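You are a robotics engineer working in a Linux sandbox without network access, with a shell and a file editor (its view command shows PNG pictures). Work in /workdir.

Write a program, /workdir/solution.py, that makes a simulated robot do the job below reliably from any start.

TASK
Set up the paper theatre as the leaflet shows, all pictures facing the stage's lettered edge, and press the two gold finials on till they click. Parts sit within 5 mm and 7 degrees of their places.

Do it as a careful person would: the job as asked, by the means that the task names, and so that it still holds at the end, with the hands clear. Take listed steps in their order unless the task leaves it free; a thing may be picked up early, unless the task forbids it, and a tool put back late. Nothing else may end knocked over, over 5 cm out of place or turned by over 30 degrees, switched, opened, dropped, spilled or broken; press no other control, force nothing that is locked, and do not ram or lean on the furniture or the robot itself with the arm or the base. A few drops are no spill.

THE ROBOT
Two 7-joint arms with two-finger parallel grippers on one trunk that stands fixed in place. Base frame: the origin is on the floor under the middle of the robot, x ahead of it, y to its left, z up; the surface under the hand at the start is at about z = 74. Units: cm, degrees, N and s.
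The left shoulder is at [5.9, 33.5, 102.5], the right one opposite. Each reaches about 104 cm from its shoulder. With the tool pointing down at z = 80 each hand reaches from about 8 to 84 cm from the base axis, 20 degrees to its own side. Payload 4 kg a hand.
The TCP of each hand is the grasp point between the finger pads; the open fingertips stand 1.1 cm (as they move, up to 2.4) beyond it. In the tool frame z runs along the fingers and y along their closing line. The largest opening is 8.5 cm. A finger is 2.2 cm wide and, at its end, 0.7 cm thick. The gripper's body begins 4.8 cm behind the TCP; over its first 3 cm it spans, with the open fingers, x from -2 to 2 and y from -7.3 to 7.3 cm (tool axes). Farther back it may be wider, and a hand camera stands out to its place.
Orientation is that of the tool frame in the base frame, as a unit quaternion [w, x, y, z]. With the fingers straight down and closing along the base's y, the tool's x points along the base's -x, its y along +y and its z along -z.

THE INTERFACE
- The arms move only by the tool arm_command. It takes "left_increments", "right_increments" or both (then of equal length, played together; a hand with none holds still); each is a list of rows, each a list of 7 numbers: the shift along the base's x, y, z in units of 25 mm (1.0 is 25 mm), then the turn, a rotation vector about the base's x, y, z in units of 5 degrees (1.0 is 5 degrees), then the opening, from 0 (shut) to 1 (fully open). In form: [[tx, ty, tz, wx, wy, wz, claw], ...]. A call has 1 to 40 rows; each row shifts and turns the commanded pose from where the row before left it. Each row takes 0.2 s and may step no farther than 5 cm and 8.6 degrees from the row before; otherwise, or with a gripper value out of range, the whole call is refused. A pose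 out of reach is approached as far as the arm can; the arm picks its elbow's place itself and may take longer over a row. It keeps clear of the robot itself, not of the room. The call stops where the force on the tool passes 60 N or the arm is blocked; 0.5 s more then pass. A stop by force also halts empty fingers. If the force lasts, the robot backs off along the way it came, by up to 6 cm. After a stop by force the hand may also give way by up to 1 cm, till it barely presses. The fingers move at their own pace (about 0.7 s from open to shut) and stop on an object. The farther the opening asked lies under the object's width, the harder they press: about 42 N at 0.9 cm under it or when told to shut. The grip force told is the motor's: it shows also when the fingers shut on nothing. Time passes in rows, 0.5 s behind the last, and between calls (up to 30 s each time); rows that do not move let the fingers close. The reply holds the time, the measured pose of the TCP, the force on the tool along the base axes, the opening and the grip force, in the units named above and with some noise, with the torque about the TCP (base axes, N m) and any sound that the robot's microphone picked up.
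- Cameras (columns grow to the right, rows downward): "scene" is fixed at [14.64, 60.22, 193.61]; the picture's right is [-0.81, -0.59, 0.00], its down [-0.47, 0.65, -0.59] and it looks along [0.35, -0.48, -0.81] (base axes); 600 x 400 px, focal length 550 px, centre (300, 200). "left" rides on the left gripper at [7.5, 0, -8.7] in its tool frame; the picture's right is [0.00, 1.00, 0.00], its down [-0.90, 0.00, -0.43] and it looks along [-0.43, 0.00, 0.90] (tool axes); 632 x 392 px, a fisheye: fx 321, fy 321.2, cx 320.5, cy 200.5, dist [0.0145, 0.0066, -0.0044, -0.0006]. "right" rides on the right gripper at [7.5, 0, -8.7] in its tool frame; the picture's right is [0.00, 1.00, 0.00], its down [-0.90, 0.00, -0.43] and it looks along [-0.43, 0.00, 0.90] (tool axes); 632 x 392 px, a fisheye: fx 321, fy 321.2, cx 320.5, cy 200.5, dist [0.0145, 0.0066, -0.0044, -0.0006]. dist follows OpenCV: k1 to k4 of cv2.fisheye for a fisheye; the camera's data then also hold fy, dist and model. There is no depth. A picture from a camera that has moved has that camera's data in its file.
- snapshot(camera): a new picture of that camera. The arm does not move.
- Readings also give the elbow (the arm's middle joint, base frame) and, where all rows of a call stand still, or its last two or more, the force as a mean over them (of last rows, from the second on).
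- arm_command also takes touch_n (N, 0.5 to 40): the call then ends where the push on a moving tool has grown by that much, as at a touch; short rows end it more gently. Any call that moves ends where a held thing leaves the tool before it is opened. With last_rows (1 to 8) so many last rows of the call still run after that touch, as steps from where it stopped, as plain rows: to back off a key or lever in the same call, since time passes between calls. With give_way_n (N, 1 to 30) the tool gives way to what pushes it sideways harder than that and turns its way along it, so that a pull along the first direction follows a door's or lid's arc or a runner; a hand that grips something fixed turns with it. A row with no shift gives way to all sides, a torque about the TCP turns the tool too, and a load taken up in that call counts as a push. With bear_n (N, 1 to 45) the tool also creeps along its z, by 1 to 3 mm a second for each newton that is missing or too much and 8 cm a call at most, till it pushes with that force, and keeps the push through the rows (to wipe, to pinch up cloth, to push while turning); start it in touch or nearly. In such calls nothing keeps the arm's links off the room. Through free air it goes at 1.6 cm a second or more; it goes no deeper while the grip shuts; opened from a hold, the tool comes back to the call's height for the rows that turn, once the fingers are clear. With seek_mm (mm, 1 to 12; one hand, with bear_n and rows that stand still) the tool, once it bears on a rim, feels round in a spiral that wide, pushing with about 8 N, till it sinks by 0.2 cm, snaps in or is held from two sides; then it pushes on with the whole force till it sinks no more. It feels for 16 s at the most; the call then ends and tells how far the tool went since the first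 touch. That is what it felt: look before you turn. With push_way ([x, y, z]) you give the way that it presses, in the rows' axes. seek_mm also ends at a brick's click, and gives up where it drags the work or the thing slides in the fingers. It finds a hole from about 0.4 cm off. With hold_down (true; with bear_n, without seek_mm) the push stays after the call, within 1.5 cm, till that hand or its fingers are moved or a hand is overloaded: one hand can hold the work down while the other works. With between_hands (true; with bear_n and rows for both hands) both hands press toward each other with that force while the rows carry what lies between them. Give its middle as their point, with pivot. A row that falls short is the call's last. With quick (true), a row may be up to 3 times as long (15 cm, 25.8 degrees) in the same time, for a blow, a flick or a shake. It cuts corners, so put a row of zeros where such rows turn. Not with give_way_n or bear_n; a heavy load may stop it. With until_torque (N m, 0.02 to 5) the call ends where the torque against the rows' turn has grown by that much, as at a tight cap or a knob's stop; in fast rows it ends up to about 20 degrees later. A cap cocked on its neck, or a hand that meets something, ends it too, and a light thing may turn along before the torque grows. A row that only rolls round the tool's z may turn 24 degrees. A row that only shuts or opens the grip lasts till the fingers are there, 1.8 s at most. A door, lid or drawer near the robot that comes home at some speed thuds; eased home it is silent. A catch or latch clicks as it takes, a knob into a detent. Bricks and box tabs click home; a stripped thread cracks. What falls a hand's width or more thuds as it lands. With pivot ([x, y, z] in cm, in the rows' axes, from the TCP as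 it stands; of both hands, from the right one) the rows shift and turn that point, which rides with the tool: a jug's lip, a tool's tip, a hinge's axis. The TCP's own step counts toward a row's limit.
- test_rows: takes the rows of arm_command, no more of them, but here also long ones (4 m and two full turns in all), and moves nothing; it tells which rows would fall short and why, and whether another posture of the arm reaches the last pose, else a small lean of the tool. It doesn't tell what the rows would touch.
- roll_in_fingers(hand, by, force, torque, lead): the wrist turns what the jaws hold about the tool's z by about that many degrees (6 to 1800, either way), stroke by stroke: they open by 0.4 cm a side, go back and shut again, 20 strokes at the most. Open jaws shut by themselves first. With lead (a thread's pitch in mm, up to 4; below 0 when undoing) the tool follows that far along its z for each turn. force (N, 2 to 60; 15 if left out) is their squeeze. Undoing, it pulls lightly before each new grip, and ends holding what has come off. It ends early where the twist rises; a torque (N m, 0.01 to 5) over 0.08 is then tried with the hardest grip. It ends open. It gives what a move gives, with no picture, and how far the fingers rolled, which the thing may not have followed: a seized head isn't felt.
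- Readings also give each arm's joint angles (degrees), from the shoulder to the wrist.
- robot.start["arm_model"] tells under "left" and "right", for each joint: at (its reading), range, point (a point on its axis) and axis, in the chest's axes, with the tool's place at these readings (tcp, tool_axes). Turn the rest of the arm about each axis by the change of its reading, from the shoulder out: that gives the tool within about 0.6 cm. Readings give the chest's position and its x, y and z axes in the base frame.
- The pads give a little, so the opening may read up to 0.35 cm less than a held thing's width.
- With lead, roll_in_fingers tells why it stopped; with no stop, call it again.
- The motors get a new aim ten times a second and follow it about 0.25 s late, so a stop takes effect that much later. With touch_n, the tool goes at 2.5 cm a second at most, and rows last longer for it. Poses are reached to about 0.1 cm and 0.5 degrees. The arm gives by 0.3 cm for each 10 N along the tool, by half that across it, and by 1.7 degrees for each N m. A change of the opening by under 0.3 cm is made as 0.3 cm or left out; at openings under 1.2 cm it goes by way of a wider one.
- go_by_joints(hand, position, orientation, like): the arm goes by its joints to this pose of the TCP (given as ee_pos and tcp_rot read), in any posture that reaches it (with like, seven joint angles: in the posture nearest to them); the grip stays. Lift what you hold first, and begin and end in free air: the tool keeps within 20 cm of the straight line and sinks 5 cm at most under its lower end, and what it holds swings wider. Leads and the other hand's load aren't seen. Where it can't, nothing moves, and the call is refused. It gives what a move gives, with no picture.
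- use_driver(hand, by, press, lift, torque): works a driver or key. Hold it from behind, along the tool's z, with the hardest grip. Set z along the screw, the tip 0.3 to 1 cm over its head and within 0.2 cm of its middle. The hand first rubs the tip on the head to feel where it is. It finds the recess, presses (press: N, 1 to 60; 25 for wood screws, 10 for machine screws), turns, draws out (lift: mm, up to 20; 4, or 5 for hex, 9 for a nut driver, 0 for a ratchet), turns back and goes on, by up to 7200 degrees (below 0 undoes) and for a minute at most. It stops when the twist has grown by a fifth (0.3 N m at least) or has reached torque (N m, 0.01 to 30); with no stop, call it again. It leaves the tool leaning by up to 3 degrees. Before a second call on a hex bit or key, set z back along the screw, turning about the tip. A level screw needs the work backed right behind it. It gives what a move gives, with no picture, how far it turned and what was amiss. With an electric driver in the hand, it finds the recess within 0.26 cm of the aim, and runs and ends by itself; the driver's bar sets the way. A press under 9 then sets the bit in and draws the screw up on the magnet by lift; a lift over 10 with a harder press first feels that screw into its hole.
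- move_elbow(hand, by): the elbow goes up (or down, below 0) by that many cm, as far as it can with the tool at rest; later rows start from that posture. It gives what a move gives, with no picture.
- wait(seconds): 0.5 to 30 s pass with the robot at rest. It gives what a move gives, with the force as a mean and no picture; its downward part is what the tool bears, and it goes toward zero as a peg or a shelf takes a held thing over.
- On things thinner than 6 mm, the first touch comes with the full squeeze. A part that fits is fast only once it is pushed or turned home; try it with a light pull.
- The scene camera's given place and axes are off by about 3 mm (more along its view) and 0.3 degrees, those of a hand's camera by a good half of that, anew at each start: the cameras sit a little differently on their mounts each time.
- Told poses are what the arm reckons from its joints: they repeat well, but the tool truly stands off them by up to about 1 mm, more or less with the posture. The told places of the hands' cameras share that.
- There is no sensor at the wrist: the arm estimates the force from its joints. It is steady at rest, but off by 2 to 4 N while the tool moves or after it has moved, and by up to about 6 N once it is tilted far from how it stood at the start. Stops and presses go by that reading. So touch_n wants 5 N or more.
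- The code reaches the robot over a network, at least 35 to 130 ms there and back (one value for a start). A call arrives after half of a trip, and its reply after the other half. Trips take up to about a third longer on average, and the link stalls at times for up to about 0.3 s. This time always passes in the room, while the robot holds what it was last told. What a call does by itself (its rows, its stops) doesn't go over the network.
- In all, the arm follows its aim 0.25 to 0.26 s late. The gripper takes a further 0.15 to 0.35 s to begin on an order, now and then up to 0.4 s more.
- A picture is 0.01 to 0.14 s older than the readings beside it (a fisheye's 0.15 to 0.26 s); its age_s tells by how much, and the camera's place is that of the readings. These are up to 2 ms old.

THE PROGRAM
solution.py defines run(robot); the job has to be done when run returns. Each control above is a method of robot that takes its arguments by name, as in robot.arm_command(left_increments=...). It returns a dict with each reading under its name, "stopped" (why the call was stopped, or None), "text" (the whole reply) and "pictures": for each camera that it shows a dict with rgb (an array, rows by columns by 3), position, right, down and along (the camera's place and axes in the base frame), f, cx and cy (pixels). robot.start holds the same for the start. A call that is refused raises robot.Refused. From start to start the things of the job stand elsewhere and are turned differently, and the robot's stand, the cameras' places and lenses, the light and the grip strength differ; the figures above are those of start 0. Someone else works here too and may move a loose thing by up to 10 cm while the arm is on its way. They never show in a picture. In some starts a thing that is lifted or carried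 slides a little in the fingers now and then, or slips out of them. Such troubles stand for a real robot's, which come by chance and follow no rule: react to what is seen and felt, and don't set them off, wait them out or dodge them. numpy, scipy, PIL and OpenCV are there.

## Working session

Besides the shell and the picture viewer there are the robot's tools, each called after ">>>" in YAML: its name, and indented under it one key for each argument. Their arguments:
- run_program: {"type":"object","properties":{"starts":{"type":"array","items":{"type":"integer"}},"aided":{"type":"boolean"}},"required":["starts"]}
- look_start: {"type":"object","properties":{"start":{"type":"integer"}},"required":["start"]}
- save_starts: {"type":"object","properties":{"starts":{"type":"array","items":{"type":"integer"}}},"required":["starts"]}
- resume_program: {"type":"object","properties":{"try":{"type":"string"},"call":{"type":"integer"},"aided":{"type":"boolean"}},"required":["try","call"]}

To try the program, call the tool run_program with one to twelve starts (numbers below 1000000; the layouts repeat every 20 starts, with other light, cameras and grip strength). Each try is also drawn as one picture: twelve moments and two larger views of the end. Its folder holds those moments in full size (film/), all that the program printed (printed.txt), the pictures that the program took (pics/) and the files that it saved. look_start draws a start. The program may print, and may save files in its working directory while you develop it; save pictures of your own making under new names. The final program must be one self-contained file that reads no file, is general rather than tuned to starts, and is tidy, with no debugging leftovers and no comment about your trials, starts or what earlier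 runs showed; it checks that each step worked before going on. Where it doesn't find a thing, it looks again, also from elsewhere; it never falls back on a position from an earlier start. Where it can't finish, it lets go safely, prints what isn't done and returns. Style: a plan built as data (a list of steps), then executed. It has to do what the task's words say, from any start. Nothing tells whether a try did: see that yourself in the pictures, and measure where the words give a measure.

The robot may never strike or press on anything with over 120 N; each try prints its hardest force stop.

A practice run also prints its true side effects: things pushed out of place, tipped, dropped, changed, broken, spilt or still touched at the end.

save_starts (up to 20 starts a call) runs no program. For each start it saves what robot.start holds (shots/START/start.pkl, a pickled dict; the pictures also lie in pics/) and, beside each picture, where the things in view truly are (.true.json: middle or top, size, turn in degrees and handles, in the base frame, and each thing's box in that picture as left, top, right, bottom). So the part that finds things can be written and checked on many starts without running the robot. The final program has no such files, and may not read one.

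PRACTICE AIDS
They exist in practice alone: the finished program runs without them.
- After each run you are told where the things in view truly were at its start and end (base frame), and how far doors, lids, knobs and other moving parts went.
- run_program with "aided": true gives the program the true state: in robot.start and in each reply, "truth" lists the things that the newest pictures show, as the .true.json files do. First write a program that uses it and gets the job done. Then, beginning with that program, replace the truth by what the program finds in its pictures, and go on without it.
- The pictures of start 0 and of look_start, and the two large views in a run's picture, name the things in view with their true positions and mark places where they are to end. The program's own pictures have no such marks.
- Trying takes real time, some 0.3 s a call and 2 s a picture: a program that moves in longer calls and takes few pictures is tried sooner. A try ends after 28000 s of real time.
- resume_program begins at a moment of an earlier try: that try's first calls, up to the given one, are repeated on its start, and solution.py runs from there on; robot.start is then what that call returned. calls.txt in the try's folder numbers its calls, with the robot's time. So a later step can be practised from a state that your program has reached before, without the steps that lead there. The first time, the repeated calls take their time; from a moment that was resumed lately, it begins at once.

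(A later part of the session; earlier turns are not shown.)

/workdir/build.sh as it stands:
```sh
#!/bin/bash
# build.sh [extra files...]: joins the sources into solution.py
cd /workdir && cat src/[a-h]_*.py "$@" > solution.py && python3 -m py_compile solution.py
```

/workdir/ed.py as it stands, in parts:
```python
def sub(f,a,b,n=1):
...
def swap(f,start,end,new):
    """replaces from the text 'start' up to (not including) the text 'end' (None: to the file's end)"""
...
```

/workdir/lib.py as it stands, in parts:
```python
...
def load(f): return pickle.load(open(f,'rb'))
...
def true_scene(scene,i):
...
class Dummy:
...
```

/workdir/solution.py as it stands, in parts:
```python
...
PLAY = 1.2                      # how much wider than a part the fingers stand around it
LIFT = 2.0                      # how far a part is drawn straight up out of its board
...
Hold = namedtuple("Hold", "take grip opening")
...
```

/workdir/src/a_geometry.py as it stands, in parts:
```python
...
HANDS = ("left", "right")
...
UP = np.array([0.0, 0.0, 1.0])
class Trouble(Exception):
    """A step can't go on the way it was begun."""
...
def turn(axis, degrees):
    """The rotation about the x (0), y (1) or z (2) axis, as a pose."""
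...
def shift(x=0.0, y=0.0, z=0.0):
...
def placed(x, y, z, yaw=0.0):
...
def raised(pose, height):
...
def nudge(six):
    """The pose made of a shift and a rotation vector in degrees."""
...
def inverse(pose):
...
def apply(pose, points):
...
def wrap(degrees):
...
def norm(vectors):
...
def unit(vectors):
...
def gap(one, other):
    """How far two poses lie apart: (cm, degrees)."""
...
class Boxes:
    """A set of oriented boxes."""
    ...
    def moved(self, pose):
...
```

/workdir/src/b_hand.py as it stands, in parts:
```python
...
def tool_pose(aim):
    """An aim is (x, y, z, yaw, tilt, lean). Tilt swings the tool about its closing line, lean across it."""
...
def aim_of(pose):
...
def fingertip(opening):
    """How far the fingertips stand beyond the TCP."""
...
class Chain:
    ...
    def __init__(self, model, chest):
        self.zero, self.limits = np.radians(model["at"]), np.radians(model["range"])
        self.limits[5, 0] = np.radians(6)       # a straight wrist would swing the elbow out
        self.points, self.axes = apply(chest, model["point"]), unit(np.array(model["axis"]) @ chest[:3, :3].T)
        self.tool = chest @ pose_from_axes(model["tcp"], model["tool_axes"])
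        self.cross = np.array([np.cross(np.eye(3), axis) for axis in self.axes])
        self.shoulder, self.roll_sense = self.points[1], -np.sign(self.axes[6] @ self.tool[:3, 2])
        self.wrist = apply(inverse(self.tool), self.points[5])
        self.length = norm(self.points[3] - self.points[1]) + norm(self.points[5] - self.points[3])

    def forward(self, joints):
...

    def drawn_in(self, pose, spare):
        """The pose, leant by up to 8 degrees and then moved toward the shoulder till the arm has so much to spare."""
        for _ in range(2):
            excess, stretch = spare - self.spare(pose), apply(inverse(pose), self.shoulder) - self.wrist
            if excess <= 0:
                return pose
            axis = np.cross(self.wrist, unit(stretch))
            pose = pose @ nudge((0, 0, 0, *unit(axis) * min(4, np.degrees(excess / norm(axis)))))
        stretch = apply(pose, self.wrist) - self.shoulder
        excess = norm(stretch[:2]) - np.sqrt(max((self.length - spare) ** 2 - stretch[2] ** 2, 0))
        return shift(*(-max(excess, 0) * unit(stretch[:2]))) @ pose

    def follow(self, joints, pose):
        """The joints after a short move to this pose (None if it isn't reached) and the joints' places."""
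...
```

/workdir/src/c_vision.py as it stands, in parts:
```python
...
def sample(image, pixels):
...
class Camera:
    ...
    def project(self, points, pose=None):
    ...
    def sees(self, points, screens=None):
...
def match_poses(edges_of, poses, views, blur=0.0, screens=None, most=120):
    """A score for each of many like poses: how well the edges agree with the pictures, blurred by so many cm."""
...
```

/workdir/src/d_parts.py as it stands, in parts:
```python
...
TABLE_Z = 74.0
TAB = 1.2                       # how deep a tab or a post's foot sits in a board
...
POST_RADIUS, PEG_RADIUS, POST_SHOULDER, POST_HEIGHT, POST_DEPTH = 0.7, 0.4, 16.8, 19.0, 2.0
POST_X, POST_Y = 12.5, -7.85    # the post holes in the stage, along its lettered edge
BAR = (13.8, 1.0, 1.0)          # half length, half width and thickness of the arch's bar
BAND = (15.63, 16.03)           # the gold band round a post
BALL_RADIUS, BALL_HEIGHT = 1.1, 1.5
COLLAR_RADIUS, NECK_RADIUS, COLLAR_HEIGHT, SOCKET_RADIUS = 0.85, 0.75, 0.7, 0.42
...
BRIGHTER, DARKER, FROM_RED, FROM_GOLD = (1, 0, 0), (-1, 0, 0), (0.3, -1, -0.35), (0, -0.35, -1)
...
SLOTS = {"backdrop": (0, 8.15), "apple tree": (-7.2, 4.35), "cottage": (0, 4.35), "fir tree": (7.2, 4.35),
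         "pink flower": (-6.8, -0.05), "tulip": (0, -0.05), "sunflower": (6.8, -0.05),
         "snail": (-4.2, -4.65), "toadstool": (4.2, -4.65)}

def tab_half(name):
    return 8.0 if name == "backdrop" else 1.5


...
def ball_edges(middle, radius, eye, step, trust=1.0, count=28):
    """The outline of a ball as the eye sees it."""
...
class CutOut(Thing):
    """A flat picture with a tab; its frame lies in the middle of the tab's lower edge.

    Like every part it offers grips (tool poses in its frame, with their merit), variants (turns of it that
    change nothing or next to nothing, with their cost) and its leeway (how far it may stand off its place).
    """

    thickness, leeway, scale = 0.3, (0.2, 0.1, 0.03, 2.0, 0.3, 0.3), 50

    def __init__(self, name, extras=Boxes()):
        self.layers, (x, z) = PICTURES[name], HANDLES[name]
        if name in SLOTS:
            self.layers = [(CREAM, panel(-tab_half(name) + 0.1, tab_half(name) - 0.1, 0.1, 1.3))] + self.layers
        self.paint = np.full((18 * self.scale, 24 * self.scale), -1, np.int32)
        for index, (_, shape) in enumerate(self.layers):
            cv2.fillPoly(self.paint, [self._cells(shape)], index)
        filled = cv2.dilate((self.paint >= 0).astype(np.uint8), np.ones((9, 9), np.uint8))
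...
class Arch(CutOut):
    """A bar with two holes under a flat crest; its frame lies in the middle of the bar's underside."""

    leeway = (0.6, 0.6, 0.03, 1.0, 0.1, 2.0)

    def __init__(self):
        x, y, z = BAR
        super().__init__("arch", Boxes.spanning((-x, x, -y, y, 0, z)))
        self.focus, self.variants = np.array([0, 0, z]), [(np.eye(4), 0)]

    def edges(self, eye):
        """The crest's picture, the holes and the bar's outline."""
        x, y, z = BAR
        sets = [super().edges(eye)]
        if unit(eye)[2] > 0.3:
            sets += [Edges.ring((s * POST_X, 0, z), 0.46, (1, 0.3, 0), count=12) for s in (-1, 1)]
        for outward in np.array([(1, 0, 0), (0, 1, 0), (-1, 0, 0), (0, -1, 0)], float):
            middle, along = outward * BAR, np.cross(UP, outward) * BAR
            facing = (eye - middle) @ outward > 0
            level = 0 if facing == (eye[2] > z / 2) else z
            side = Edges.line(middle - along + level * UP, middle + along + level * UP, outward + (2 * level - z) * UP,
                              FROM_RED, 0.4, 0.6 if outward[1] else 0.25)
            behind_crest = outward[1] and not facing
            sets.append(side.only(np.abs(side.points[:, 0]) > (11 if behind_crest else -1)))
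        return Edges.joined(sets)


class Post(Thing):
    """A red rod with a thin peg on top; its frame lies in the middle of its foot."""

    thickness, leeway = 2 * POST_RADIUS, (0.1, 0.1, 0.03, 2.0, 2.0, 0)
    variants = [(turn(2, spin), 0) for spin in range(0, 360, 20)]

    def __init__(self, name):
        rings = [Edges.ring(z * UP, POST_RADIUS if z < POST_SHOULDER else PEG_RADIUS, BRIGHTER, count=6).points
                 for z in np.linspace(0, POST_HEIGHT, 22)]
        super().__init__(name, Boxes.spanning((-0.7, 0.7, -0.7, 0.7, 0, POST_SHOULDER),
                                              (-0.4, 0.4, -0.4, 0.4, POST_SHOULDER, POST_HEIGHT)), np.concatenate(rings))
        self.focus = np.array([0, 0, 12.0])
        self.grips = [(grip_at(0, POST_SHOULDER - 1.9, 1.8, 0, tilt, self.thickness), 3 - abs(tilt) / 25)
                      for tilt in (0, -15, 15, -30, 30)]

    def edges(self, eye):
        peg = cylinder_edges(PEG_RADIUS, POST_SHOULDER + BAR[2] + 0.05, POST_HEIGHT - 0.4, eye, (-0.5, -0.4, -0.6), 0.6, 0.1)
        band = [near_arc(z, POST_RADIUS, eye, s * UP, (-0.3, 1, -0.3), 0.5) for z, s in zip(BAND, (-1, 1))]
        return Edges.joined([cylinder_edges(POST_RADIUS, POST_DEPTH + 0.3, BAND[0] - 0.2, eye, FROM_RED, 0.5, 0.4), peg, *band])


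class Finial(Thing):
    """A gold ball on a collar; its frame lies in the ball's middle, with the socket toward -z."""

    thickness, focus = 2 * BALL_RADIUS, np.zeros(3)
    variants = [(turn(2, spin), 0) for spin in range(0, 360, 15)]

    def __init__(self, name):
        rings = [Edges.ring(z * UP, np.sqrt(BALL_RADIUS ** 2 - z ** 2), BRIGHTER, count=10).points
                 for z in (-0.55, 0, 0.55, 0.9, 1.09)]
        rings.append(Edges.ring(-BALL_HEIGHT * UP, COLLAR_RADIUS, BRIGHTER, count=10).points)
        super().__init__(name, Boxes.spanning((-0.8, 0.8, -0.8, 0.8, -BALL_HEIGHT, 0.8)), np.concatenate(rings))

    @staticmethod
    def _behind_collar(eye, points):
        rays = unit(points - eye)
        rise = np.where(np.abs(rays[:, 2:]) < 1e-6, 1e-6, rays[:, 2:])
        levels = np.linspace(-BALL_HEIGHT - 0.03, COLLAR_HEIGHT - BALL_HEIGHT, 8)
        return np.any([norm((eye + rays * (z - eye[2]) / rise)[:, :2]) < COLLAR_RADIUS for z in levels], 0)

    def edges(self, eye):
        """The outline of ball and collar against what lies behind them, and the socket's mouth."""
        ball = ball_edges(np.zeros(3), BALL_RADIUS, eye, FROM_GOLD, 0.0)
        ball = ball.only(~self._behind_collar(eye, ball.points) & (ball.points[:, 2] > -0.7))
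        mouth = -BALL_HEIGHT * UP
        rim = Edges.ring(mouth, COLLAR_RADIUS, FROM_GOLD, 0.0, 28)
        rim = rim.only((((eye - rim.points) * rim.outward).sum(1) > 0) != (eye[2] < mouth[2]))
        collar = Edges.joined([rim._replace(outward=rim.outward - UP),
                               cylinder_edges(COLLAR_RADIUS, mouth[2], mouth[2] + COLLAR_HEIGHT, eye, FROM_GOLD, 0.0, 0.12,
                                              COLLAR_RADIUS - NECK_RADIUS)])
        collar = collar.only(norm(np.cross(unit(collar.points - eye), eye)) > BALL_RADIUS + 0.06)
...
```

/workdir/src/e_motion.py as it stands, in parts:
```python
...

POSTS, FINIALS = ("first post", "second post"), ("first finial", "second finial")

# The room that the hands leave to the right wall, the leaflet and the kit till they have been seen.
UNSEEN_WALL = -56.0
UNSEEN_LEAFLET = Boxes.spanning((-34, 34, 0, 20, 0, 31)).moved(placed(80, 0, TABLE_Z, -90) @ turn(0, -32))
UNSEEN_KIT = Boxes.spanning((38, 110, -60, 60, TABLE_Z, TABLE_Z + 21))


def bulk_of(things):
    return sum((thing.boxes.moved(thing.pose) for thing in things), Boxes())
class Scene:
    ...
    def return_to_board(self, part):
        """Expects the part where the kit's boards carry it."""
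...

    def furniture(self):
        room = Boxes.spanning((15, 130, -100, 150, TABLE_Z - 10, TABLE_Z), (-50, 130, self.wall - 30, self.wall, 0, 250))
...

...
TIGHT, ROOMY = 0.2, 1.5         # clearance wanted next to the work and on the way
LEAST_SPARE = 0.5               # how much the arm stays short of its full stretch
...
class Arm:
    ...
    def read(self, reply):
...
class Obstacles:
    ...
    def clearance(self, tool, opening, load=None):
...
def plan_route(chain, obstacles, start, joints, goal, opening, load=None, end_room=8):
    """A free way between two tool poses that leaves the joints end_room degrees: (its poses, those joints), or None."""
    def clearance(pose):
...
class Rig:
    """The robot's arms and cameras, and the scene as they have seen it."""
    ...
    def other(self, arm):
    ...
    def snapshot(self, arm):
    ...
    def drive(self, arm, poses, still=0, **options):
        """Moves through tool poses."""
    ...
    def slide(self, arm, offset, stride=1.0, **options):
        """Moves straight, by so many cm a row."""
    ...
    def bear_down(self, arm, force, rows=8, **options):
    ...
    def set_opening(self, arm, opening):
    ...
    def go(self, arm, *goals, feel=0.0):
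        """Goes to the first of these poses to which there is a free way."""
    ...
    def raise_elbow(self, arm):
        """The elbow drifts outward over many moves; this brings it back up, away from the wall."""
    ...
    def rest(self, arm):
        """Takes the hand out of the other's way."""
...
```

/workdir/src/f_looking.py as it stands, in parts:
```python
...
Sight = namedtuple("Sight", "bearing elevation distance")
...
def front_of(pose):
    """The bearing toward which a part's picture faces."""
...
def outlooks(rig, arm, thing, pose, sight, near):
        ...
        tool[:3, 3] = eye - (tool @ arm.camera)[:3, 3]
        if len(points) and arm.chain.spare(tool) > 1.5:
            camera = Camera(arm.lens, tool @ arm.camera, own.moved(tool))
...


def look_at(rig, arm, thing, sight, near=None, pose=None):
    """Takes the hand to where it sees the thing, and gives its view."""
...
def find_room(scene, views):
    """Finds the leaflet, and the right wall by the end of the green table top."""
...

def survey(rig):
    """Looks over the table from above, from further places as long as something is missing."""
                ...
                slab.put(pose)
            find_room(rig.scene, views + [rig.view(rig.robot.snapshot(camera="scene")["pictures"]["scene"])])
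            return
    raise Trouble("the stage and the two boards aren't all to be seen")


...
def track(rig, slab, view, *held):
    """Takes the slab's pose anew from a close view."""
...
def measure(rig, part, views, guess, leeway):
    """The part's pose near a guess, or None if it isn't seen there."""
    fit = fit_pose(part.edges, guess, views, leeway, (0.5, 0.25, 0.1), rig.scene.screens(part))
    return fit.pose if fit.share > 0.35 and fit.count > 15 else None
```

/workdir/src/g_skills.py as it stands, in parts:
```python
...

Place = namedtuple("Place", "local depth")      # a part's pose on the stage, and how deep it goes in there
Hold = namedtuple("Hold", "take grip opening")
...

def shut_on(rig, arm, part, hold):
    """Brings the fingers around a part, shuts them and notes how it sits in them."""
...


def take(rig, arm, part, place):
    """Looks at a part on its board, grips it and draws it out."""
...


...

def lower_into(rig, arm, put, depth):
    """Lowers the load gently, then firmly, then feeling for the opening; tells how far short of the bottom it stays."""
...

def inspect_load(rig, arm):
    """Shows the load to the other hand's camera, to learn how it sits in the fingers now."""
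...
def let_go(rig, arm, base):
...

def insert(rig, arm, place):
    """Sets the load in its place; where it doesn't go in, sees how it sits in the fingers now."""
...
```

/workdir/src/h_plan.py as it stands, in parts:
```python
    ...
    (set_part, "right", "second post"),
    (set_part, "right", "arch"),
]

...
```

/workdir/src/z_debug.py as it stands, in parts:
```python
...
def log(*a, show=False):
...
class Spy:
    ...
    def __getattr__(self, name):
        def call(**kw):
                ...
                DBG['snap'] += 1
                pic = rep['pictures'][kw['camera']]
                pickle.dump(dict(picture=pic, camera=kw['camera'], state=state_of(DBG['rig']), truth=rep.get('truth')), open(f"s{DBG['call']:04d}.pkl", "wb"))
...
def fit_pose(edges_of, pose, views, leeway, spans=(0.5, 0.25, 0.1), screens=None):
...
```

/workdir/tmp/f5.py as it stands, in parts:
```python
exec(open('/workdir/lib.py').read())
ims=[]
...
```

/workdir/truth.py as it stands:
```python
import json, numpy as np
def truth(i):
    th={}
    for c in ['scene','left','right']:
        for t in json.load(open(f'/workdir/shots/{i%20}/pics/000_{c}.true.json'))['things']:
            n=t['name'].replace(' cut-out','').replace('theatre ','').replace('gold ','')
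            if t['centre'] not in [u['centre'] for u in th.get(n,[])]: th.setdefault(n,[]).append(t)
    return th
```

View /workdir/tmp/a.png

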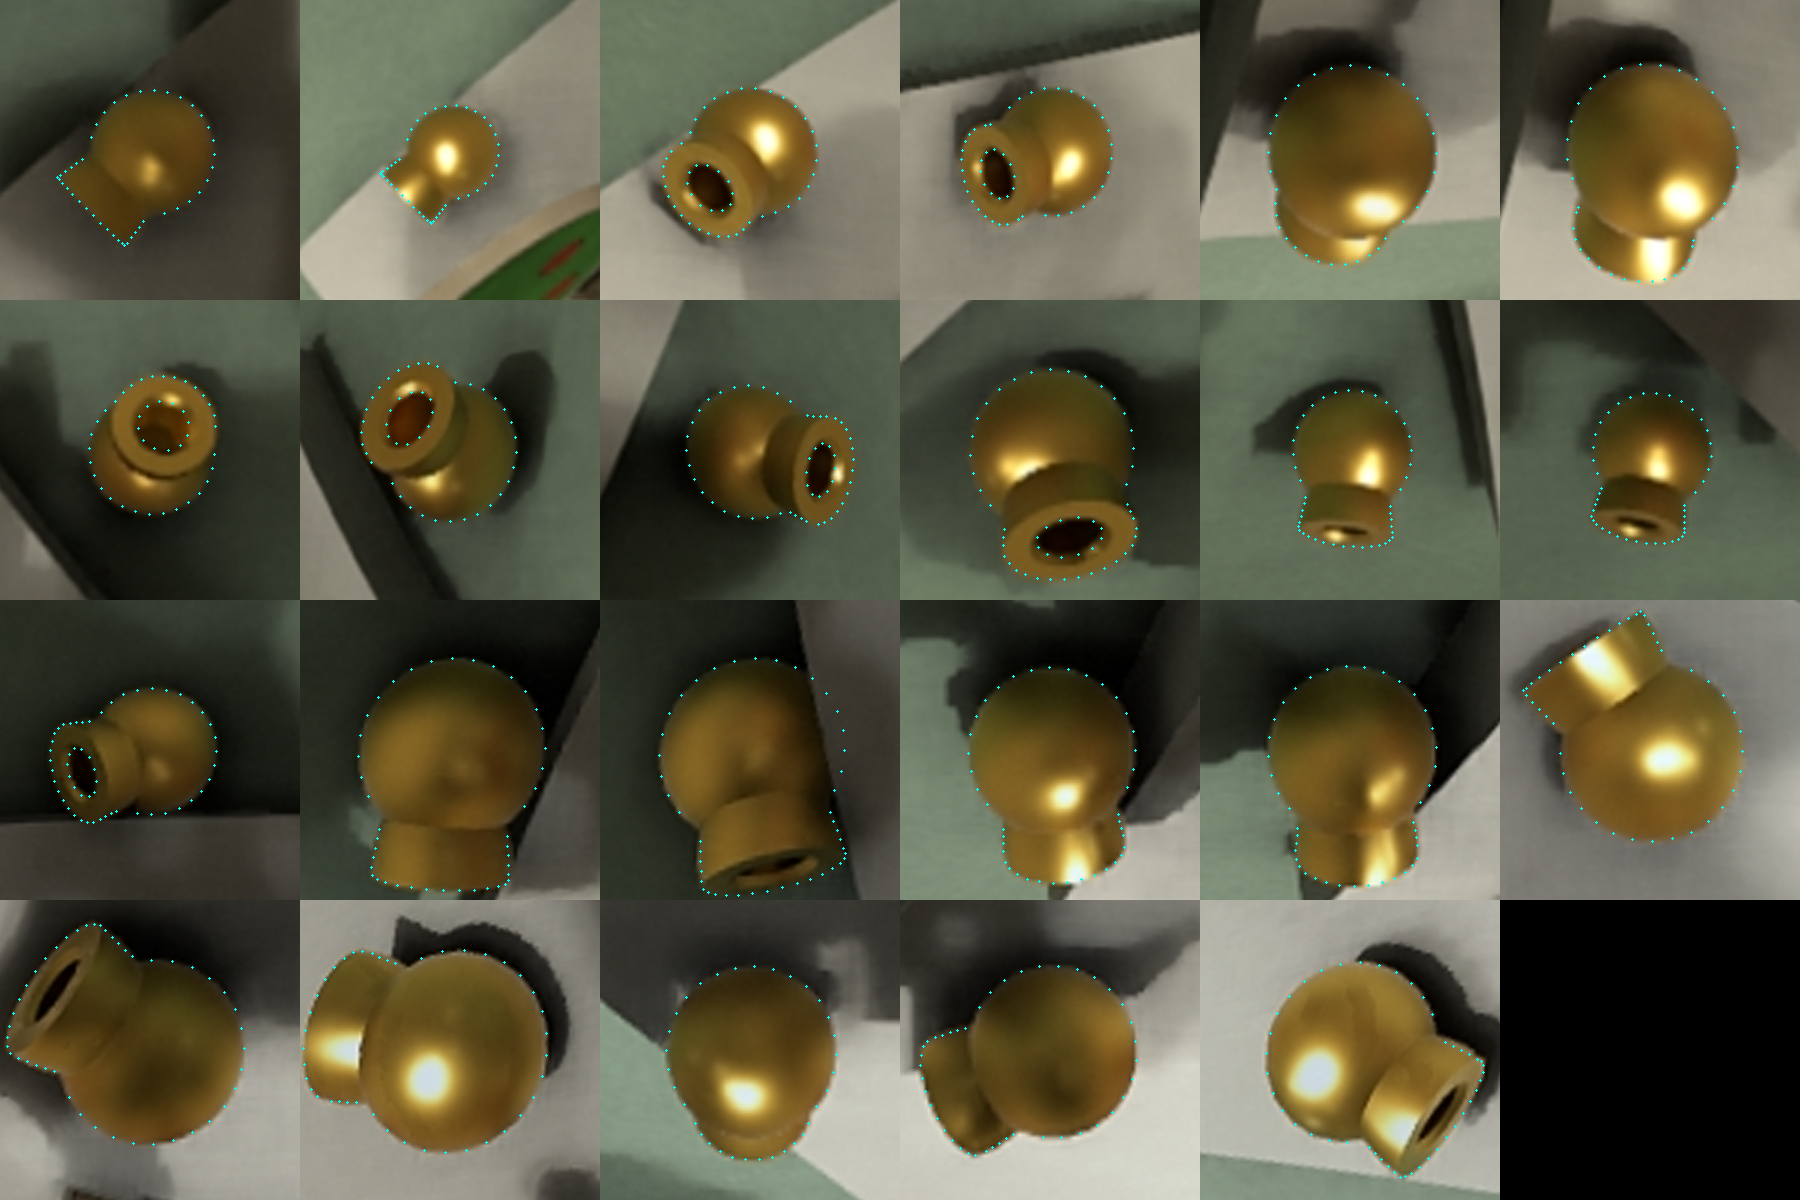

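```bash
cd /workdir && cat > tmp/e.py <<'E'
from ed import *
# --- posture rating
sub('b','''        self.length = norm(self.points[3] - self.points[1]) + norm(self.points[5] - self.points[3])
''','''        self.upper, self.lower = norm(self.points[3] - self.points[1]), norm(self.points[5] - self.points[3])
        self.length = self.upper + self.lower
''')
sub('b','''    def drawn_in(self''','''    def ease(self, pose):
        """About how many degrees elbow and wrist would have left at this tool pose, with the elbow up."""
        stretch = apply(pose, self.wrist) - self.shoulder
        span, line = min(norm(stretch), self.length - 1e-3), unit(stretch)
        side = unit(np.cross(UP, line))
        along = (span ** 2 + self.upper ** 2 - self.lower ** 2) / (2 * span)
        elbow = along * line + np.sqrt(max(self.upper ** 2 - along ** 2, 0)) * np.cross(line, side)
        forearm, way = unit(stretch - elbow), pose[:3, 2]
        joints = np.array([np.arccos(unit(elbow) @ forearm), np.arctan2(way @ side, way @ np.cross(side, forearm)),
                           np.arccos(way @ forearm)])
        return np.degrees(min((self.limits[3:6, 1] - np.abs(joints)).min(), joints[2] - self.limits[5, 0]))

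    def drawn_in(self''')
sub('f','if len(points) and arm.chain.spare(tool) > 1.5:','if len(points) and arm.chain.spare(tool) > 1.5 and arm.chain.ease(tool) > 8:')
# --- parts
sub('d','''    thickness, leeway, scale = 0.3, (0.2, 0.1, 0.03, 2.0, 0.3, 0.3), 50
''','''    thickness, depth, leeway, scale = 0.3, TAB, (0.2, 0.1, 0.03, 2.0, 0.3, 0.3), 50
''')
sub('d','''    change nothing or next to nothing, with their cost) and its leeway (how far it may stand off its place).
''','''    change nothing or next to nothing, with their cost), its leeway (how far it may stand off its place)
    and the depth to which it goes into that place.
''')
sub('d','''    leeway = (0.6, 0.6, 0.03, 1.0, 0.1, 2.0)
''','''    depth, leeway = POST_HEIGHT - POST_SHOULDER, (0.6, 0.6, 0.03, 1.0, 0.1, 2.0)
''')
sub('d','thickness, leeway = 2 * POST_RADIUS, (0.1','thickness, depth, leeway = 2 * POST_RADIUS, POST_DEPTH, (0.1')
sub('d','''    thickness, focus = 2 * BALL_RADIUS, np.zeros(3)
''','''    thickness, depth, focus = 2 * BALL_RADIUS, POST_HEIGHT - POST_SHOULDER - BAR[2], np.zeros(3)
    leeway = (0.2, 0.2, 0.2, 10.0, 10.0, 0)
''')
sub('d','BALL_RADIUS, BALL_HEIGHT = 1.1, 1.5','BALL_RADIUS, BALL_HEIGHT = 1.09, 1.5')
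sub('d','''

def tab_half''','''POSTS, FINIALS = ("first post", "second post"), ("first finial", "second finial")
PLACES = {name: shift(x, y, -TAB) for name, (x, y) in SLOTS.items()}
PLACES["arch"] = shift(0, POST_Y, POST_SHOULDER - POST_DEPTH)
for post, finial, side in zip(POSTS, FINIALS, (1, -1)):
    PLACES[post] = shift(side * POST_X, POST_Y, -POST_DEPTH)
    PLACES[finial] = raised(PLACES[post], POST_SHOULDER + BAR[2] + BALL_HEIGHT)


def tab_half''')
sub('d','''    @staticmethod
    def _behind_collar''','''    @staticmethod
    def ball(eye):
        return ball_edges(np.zeros(3), BALL_RADIUS, eye, FROM_GOLD, 0.0)

    @staticmethod
    def _behind_collar''')
sub('d','''        ball = ball_edges(np.zeros(3), BALL_RADIUS, eye, FROM_GOLD, 0.0)
        ball = ball.only''','''        ball = self.ball(eye)
        ball = ball.only''')
sub('e','''POSTS, FINIALS = ("first post", "second post"), ("first finial", "second finial")

''','')
sub('e','''    def furniture(self):''','''    def place_of(self, part):
        """Where a part belongs: in the stage, or on the pegs as they were seen to lean."""
        place = self.stage.pose @ PLACES[part.name]
        posts = [self.parts[post] for post, finial in zip(POSTS, FINIALS) if part.name in (finial, "arch")]
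        if not posts or any(post.base is not self.stage for post in posts):
            return place
        pegs = apply(inverse(place), [apply(post.pose, POST_HEIGHT * UP) for post in posts])
        return place @ placed(*pegs.mean(0)[:2], 0, np.degrees((pegs[0, 1] - pegs[-1, 1]) / (2 * POST_X)))

    def ground(self, spots):
        """The height of the table or slab under each of these points."""
        heights = np.full(len(spots), TABLE_Z)
        for slab in self.slabs:
            local = apply(inverse(slab.pose), np.insert(spots[:, :2], 2, slab.top, 1))
            heights[(np.abs(local) < slab.size / 2).all(1)] = slab.top
        return heights

    def furniture(self):''')

sub('f','''def survey(rig):''','''def gold_balls(scene, view, screens):
    """The middles of the gold balls that one view shows lying about, the surest first."""
    _, reddish, yellowish = np.moveaxis(view.tones, -1, 0)
    gold = np.clip((yellowish - 0.9) / 0.5, 0, 1) * np.clip((0.95 - np.abs(reddish - 0.6)) / 0.3, 0, 1)
    gold = cv2.GaussianBlur(gold.astype(np.float32), (0, 0), 1.5)
    spots = np.stack(np.meshgrid(np.arange(25, 105, 0.4), np.arange(-68, 68, 0.4), 0), -1).reshape(-1, 3)
    spots[:, 2] = scene.ground(spots) + BALL_RADIUS
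    spots = spots[sample(gold, view.project(spots))[:, 0] > 0.3]
    spots = spots[view.sees(spots + 0.5 * UP, screens)]
    toward = unit(view.eye - spots)
    first = unit(np.cross(toward, (0.6, 0.8, 0.01)))[:, None]
    angle = np.arange(12)[:, None] * np.pi / 6
    ring = np.cos(angle) * first + np.sin(angle) * np.cross(toward[:, None], first)
    balls = []
    if len(spots):
        inside, outside = (sample(gold, view.project(spots[:, None] + radius * ring))[..., 0].mean(1) for radius in (0.75, 1.7))
        scores = inside - outside
        while scores.max() > 0.35:
            spot = spots[scores.argmax()]
            scores[norm(spots - spot) < 2.0] = 0
            fit = fit_pose(Finial.ball, shift(*spot), [view], (0.5, 0.5, 0.2, 0, 0, 0), (0.5, 0.25), screens)
            if fit.share > 0.45 and fit.count > 9:
                balls.append(fit.pose[:3, 3])
    return balls


def spot_finials(rig, views):
    """Notes where the loose finials lie; one that isn't in sight stays where it was last seen."""
    scene, held = rig.scene, [arm.load for arm in rig.arms.values()]
    loose = [part for part in map(scene.parts.get, FINIALS) if part.base is not scene.stage and part not in held]
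    screens = scene.screens(*loose) + (Boxes() if scene.leaflet.pose is None else bulk_of([scene.leaflet]))
    seen = [ball for view in views for ball in gold_balls(scene, view, screens)]
    hidden = [part.pose[:3, 3] for part in loose if part.pose is not None
              and not any(view.sees(part.pose[None, :3, 3] + 0.5 * UP, screens)[0] for view in views)]
    balls = []
    for ball in seen + hidden:
        if len(balls) < len(loose) and all(norm(ball - other) > 2.0 for other in balls):
            balls.append(ball)
    for part in loose:
        if part.pose is not None:
            balls.sort(key=lambda ball: norm(ball - part.pose[:3, 3]))
        part.put(shift(*balls.pop(0)) if balls else None)


def survey(rig):''')
sub('f','''["pictures"]["scene"])])
            return
''','''["pictures"]["scene"])])
            return spot_finials(rig, views)
''')
sub('f','''    return fit.pose if fit.share > 0.35 and fit.count > 15 else None
''','''    return fit.pose if fit.share > 0.35 and fit.count > 15 else None


def measure_finial(rig, part, views, middle):
    """The pose of a finial whose ball is near this point, whichever way it is turned; None if there is none."""
    screens = rig.scene.screens(part)
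    ball = fit_pose(part.ball, shift(*middle), views, (0.4, 0.4, 0.4, 0, 0, 0), (0.6, 0.3), screens).pose
    turns = [ball @ turn(2, 137.5 * index) @ turn(1, np.degrees(np.arccos(1 - (index + 0.5) / 60))) for index in range(120)]
    scores = np.array([match_poses(part.edges, [pose], views, 0.1, screens)[0] for pose in turns])
    fits = [fit_pose(part.edges, turns[index], views, part.leeway, (0.3, 0.15, 0.1), screens) for index in np.argsort(-scores)[:4]]
    best = max(fits, key=lambda fit: fit.share * fit.count)
    return best.pose if best.share > 0.5 and best.count > 15 else None
''')

swap('g','Place = namedtuple','def shut_on','''Hold = namedtuple("Hold", "merit take grip opening")        # the tool's pose in the base frame and in the part's


def rated_poses(arm, obstacles, part, pose, grip, rise, most_cost):
    """The tool poses for one grip on the variants of a part's pose: (merit, tool pose), the best first."""
    found, yaw = [], aim_of(arm.tool)[3]
    for variant, cost in part.variants:
        tool = pose @ variant @ grip
        spare, ease = arm.chain.spare(raised(tool, rise)), arm.chain.ease(tool)
        if cost > most_cost or spare < LEAST_SPARE + 0.1 or ease < 0 or cost and any(merit > 4 - cost for merit, _ in found):
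            continue
        room = obstacles.clearance(tool, part.thickness + PLAY)
        if room > TIGHT + 0.05:
            swing = abs(wrap(aim_of(tool)[3] - yaw))
            found.append((1.5 * min(room, 1.2) + 0.3 * min(spare, 4) + min(ease / 30, 1) - cost - swing / 300, tool))
    return sorted(found, key=lambda entry: -entry[0])


def holds_on(rig, arm, part):
    """The ways to take a part that stands upright."""
    obstacles = rig.obstacles(arm, part)
    return [Hold(merit + rating, take, grip, part.thickness + PLAY + 0.4 * abs(aim_of(inverse(part.pose) @ take)[5]))
            for grip, merit in part.grips for rating, take in rated_poses(arm, obstacles, part, part.pose, grip, LIFT, 7)[:3]]


def choose_hold(rig, arm, part, holds):
    """The best of these holds by which the part can also be set in its place, or None."""
    around, others, rise = rig.obstacles(arm), rig.obstacles(arm, part), part.depth + 1
    options = [(hold.merit + rating, index, put) for index, hold in enumerate(holds)
               for rating, put in rated_poses(arm, others, part, rig.scene.place_of(part), hold.grip, rise, 2)[:4]]
    options.sort(key=lambda option: -option[0])

    @cache
    def way_to(index, end_room):
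        return plan_route(arm.chain, around, arm.tool, arm.joints, holds[index].take, holds[index].opening, None, end_room)

    for end_room, most in ((22, 12), (8, 50)):
        for _, index, put in options[:most]:
            hold, there = holds[index], way_to(index, end_room)
            if there and plan_route(arm.chain, others, raised(hold.take, LIFT), there[1], raised(put, rise),
                                    part.thickness, apply(inverse(hold.grip), part.points), end_room):
                return hold
    return None


''')
swap('g','def take(rig','def lower_into','''def take(rig, arm, part):
    """Looks at a part on its board, grips it and draws it out."""
    def best_hold():
        hold = choose_hold(rig, arm, part, holds_on(rig, arm, part))
        if hold is None:
            raise Trouble(f"the {arm.hand} hand finds no grip for the {part.name}")
        return hold

    board = part.base
    rig.set_opening(arm, part.thickness + PLAY)
    rig.raise_elbow(arm)
    near = best_hold().take
    beside = front_of(part.pose) if isinstance(part, CutOut) else aim_of(near)[3] + 90
    view = look_at(rig, arm, part, Sight(beside, 52, 19), near)
    track(rig, board, view)
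    pose = measure(rig, part, [view], part.pose, part.leeway)
    if pose is None:
        raise Trouble(f"the {part.name} isn't to be seen on its board")
    part.put(pose, board)
    shut_on(rig, arm, part, best_hold())
    rig.slide(arm, LIFT * UP, 0.7)


def bring_over(rig, arm):
    """Carries the load to just over its place, looks at the stage there and gives the tool's pose at the place."""
    scene, part, rise = rig.scene, arm.load, arm.load.depth + 1
    puts = rated_poses(arm, rig.obstacles(arm), part, scene.place_of(part), inverse(arm.carried), rise, 2)
    over = rig.go(arm, *(raised(put, rise) for _, put in puts[:6]))
    put = inverse(scene.place_of(part)) @ raised(over, -rise)
    track(rig, scene.stage, rig.snapshot(arm), part.boxes.moved(arm.tool @ arm.carried))
    return scene.place_of(part) @ put


''')
swap('g','def insert(rig',None,'''def insert(rig, arm):
    """Sets the load in its place; where it doesn't go in, sees how it sits in the fingers now."""
    depth = arm.load.depth
    for _ in range(3):
        if lower_into(rig, arm, bring_over(rig, arm), depth) < 0.25:
            return let_go(rig, arm, rig.scene.stage)
        rig.slide(arm, (depth + 1) * UP)
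        inspect_load(rig, arm)
    raise Trouble(f"the {arm.load.name} won't go into its place")


def confirm(rig, arm, part):
    """Sees that a part stands in its place, looking again from elsewhere before it says no."""
    stage = rig.scene.stage
    for swerve in (0, 35, -35):
        view = look_at(rig, arm, part, Sight(front_of(stage.pose) + swerve, 52, 20))
        track(rig, stage, view)
        goal = rig.scene.place_of(part)
        pose = measure(rig, part, [view], goal, np.maximum(part.leeway, (0.3, 0.1, 0.3, 2.5, 3, 0)))
        if pose is not None and gap(pose, goal)[0] < 0.4 and gap(pose, goal)[1] < 5:
            return part.put(pose, stage)
    raise Trouble(f"the {part.name} doesn't stand in its place")


def set_part(rig, hand, name):
    arm, part = rig.arms[hand], rig.scene.parts[name]
    rig.rest(rig.other(arm))
    if part.base is not rig.scene.stage:
        if arm.load is None:
            if part.pose is None:
                rig.scene.return_to_board(part)
            take(rig, arm, part)
        insert(rig, arm)
    confirm(rig, arm, part)


def sight_posts(rig, hand):
    """The posts have play in their holes: sees from two sides how each of them leans."""
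    arm, stage = rig.arms[hand], rig.scene.stage
    rig.rest(rig.other(arm))
    for post in map(rig.scene.parts.get, POSTS):
        toward = np.degrees(np.arctan2(*(arm.chain.shoulder - post.pose[:3, 3])[1::-1]))
        views = [look_at(rig, arm, post, Sight(toward + swerve, 48, 20)) for swerve in (-45, 45)]
        track(rig, stage, views[-1])
        pose = measure(rig, post, views, rig.scene.place_of(post), post.leeway)
        if pose is None:
            raise Trouble(f"the {post.name} doesn't stand in its place")
        post.put(pose, stage)


# ---------------------------------------------------------------- the finials

def find_finial(rig, arm, part):
    """Finds a loose finial, and sees from close by how it lies."""
    searches = iter(FINIAL_SEARCH)
    while part.pose is None:
        aim = next(searches, None)
        if aim is None:
            raise Trouble(f"the {part.name} is nowhere to be seen")
        rig.go(arm, *(raised(tool_pose(aim), rise) for rise in (0, 5, 10)))
        spot_finials(rig, [rig.snapshot(arm)])
    toward = np.degrees(np.arctan2(*(arm.chain.shoulder - part.pose[:3, 3])[1::-1]))
    views = [look_at(rig, arm, part, Sight(toward - 50, 62, 19))]
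    spot_finials(rig, views)
    if part.pose is not None:
        views.append(look_at(rig, arm, part, Sight(toward + 40, 55, 16)))
        part.put(measure_finial(rig, part, views, part.pose[:3, 3]))
    if part.pose is None:
        raise Trouble(f"the {part.name} isn't where it was seen")


def holds_on_ball(rig, arm, part):
    """The ways to take a finial by its ball, the best first: the socket should point ahead and show to the camera."""
    obstacles, socket, holds = rig.obstacles(arm, part), -part.pose[:3, 2], []
    bearing = np.degrees(np.arctan2(socket[1], socket[0]))
    for swerve, tilt in product(range(0, 360, 15), range(-45, 46, 15)):
        at_ball = tool_pose((*part.pose[:3, 3], bearing + swerve, tilt, 0))
        x, y, z = socket @ at_ball[:3, :3]
        opening = 2 * max(BALL_RADIUS, BALL_HEIGHT * abs(y) + COLLAR_RADIUS * np.hypot(x, z)) + PLAY
        for beyond in (1.1, 0.8, 0.55, 0.35, 0.15):
            take = at_ball @ shift(z=beyond - fingertip(part.thickness))
            if arm.chain.spare(raised(take, LIFT)) < LEAST_SPARE + 0.1 or arm.chain.ease(take) < 5:
                break
            if obstacles.clearance(take, opening) > TIGHT + 0.05:
                merit = 4 * min(beyond, 0.6) - 12 * abs(y) - abs(wrap(np.degrees(np.arctan2(x, z)) - 35)) / 25
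                holds.append(Hold(merit, take, inverse(part.pose) @ take, opening))
                break
    return sorted(holds, key=lambda hold: -hold.merit)


def see_ball_in_fingers(rig, arm, view):
    part = arm.load
    pose = measure_finial(rig, part, [view], (arm.tool @ arm.carried)[:3, 3])
    if pose is None:
        raise Trouble(f"the {part.name} isn't to be seen in the fingers")
    arm.carried = inverse(arm.tool) @ pose
    arm.carried[1, 3] = 0.0


def take_finial(rig, arm, part):
    """Picks a finial up, if possible so that it can go straight on to its peg."""
    rig.raise_elbow(arm)
    rig.set_opening(arm, 8.5)
    find_finial(rig, arm, part)
    holds = holds_on_ball(rig, arm, part)
    square = [hold for hold in holds if abs(hold.grip[2, 1]) < 0.1]
    around = rig.obstacles(arm)
    hold = choose_hold(rig, arm, part, square[:14]) or next(
        (hold for hold in holds[:30] if plan_route(arm.chain, around, arm.tool, arm.joints, hold.take, hold.opening)), None)
    if hold is None:
        raise Trouble(f"the {arm.hand} hand finds no grip for the {part.name}")
    shut_on(rig, arm, part, hold)
    rig.slide(arm, LIFT * UP, 0.7)
    see_ball_in_fingers(rig, arm, rig.snapshot(arm))


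def lay_down(rig, arm):
    """Lays the finial on the empty board, turned so that the next grip can be a better one."""
    part, board, obstacles, options = arm.load, rig.scene.boards[1], rig.obstacles(arm), []
    for spot, yaw, tilt in product(((-3, -7), (2, -5), (-3, 4), (3, -11)), range(0, 360, 20), range(-45, 46, 15)):
        tool = tool_pose((0, 0, 0, yaw, tilt, 0))
        pose = tool @ arm.carried
        tool[:3, 3] = apply(board.pose, (*spot, 0)) - (*pose[:2, 3], apply(pose, part.points)[:, 2].min())
        merit = min(pose[2, 2], 0.1) - 0.15 * (pose[:2, 2] @ (0.7, 0.7))
        options.append((merit, tool))
    tools = (tool for _, tool in sorted(options, key=lambda option: -option[0])
             if arm.chain.spare(tool) > 3 and arm.chain.ease(tool) > 15 and obstacles.clearance(tool, part.thickness + PLAY) > 0.1)
    rig.go(arm, *(raised(tool, LIFT) for tool in islice(tools, 20)))
    rig.slide(arm, (0.05 - LIFT) * UP, 0.4, touch_n=8)
    let_go(rig, arm, None)
    rig.slide(arm, LIFT * UP)


def bring_to_peg(rig, arm):
    """Carries the finial to just over its peg, seeing both on the way; gives the tool's pose at the place, or None."""
    scene, part, rise = rig.scene, arm.load, arm.load.depth + 1.5
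    post = scene.parts[POSTS[FINIALS.index(part.name)]]
    puts = rated_poses(arm, rig.obstacles(arm), part, scene.place_of(part), inverse(arm.carried), rise + 4, 0)
    route = next(filter(None, (rig.route(arm, raised(put, rise + 4)) for _, put in puts[:12])), None)
    if route is None or abs(arm.carried[1, 2]) > 0.25:
        return None
    rig.follow(arm, route[0])
    views = [rig.snapshot(arm)]
    rig.slide(arm, -4 * UP)
    views.append(rig.snapshot(arm))
    see_ball_in_fingers(rig, arm, views[-1])
    pose = measure(rig, post, views, post.pose, (0.3, 0.3, 0.1, 2, 2, 0))
    if pose is None:
        raise Trouble(f"the {post.name} isn't where it was seen")
    post.put(pose, scene.stage)
    held, place = arm.tool @ arm.carried, scene.place_of(part)
    upright = nudge((0, 0, 0, *np.degrees(np.arcsin(np.cross(held[:3, 2], UP))))) @ held
    upright[:3, 3] = place[:3, 3]
    return upright @ inverse(arm.carried)


def press_finial(rig, hand, name):
    arm, part = rig.arms[hand], rig.scene.parts[name]
    rig.rest(rig.other(arm))
    for _ in range(4):
        if arm.load is None:
            take_finial(rig, arm, part)
        put = bring_to_peg(rig, arm)
        if put is None:
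            lay_down(rig, arm)
            continue
        rig.drive(arm, [raised(put, part.depth + 1.2)] * 2)
        see_ball_in_fingers(rig, arm, rig.snapshot(arm))
        rig.drive(arm, [raised(put, part.depth + 0.4)])
        log('put z', put[2, 3])
        rig.slide(arm, -(part.depth + 0.48) * UP, 0.2, touch_n=6)
        rig.snapshot(arm)
        for force in (10, 15, 20, 25, 30):
            rig.bear_down(arm, force)
            see_ball_in_fingers(rig, arm, rig.snapshot(arm))
        let_go(rig, arm, rig.scene.stage)
        return confirm(rig, arm, part)


FINIAL_SEARCH = [(x, y, 100, yaw, tilt, 0) for x, y, yaw, tilt in
                 ((58, -32, 0, 0), (72, -36, 0, 15), (58, -42, 60, 0), (66, -18, -60, 0), (42, -28, 0, 0), (44, 0, 0, 0), (66, 10, 0, 10))]
''')
sub('h','''    (set_part, "right", "arch"),
''','''    (sight_posts, "right"),
    (set_part, "right", "arch"),
    (press_finial, "right", "first finial"),
    (press_finial, "right", "second finial"),
''')
E
PYTHONPATH=$PYTHONPATH:/workdir python3 tmp/e.py && ./build.sh src/z_debug.py && cat > tmp/f6.py <<'E'
exec(open('/workdir/lib.py').read())
for i in range(0,40):
    rig=Rig(Dummy(i)); sc=rig.scene
    for s,p in true_scene(sc,i).items(): s.put(p)
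    vs=[rig.view(Dummy(i).start['pictures'][h]) for h in HANDS]
    find_room(sc,vs+[rig.view(Dummy(i).start['pictures']['scene'])])
    t=time.time(); scr=sc.screens()+(Boxes() if sc.leaflet.pose is None else bulk_of([sc.leaflet]))
    T=np.array([t['centre'] for t in truth(i)['finial']])
    out=[]
    for v in vs:
        out.append([round(norm(T-b).min(),1) for b in gold_balls(sc,v,scr)])
    print(i,out,'visible',[v.sees(T+.5*UP,scr).sum() for v in vs],round(time.time()-t,1))
E
OMP_NUM_THREADS=1 python3 tmp/f6.py | sed 's/np.float64//g;s/np.int64//g'
```

```text
0 [[], [(0.5)]] visible [(0), (1)] 0.0
1 [[(0.1), (0.1)], [(0.4), (0.6)]] visible [(2), (2)] 0.0
2 [[(0.4), (0.3)], [(0.2), (0.4)]] visible [(2), (2)] 0.1
3 [[(0.6)], [(0.3), (0.4)]] visible [(0), (2)] 0.0
4 [[(0.4)], [(0.3), (0.6)]] visible [(1), (2)] 0.1
5 [[(0.4)], [(0.5), (0.5)]] visible [(2), (1)] 0.0
6 [[], [(0.3), (2.8)]] visible [(0), (1)] 0.0
7 [[(0.3)], [(0.2)]] visible [(1), (1)] 0.0
8 [[(0.2)], [(1.7), (0.5), (0.2)]] visible [(1), (2)] 0.0
9 [[(0.9)], [(0.1), (0.3)]] visible [(1), (2)] 0.0
10 [[(0.4)], [(0.5)]] visible [(1), (1)] 0.0
11 [[(0.5), (0.5)], [(0.3)]] visible [(2), (1)] 0.0
12 [[(0.7), (50.9), (54.2), (0.9)], [(0.4)]] visible [(2), (1)] 0.1
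13 [[(0.3)], [(0.4)]] visible [(1), (1)] 0.0
14 [[], [(0.1), (0.8)]] visible [(1), (2)] 0.0
15 [[], [(0.1)]] visible [(0), (2)] 0.0
16 [[(0.2), (0.3)], [(0.1), (0.3)]] visible [(2), (2)] 0.0
17 [[], []] visible [(1), (1)] 0.0
18 [[(0.4), (0.5)], [(0.2), (0.1)]] visible [(2), (2)] 0.1
19 [[(0.5), (0.6)], [(0.1)]] visible [(2), (1)] 0.0
20 [[], [(0.6)]] visible [(0), (1)] 0.0
21 [[], [(0.3), (0.4)]] visible [(1), (2)] 0.0
22 [[(0.3), (0.4)], [(0.2)]] visible [(2), (1)] 0.0
23 [[], [(0.3), (0.3)]] visible [(2), (2)] 0.0
24 [[], [(0.1), (0.4), (2.2)]] visible [(1), (2)] 0.0
25 [[(0.2), (0.7)], [(0.2), (0.3)]] visible [(2), (2)] 0.1
26 [[], [(2.4), (0.3), (0.1)]] visible [(0), (2)] 0.0
27 [[(0.2)], [(0.1)]] visible [(1), (1)] 0.0
28 [[(0.4)], [(1.9), (0.5), (0.1)]] visible [(1), (2)] 0.1
29 [[(0.5), (51.8), (0.5), (48.5)], [(0.3), (0.5)]] visible [(2), (2)] 0.1
30 [[(0.7)], [(0.3)]] visible [(1), (1)] 0.0
31 [[], [(0.4)]] visible [(0), (2)] 0.0
32 [[(0.5)], [(0.4)]] visible [(2), (1)] 0.0
33 [[], [(0.6)]] visible [(1), (1)] 0.0
34 [[(0.3)], [(0.3), (0.4)]] visible [(1), (2)] 0.0
35 [[], []] visible [(0), (0)] 0.0
36 [[(0.3), (0.3)], [(0.6)]] visible [(2), (2)] 0.0
37 [[(0.5)], []] visible [(1), (1)] 0.0
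38 [[(0.3)], [(0.6), (0.3)]] visible [(2), (2)] 0.0
39 [[(0.5), (0.8)], [(0.2), (0.1)]] visible [(2), (2)] 0.1
```

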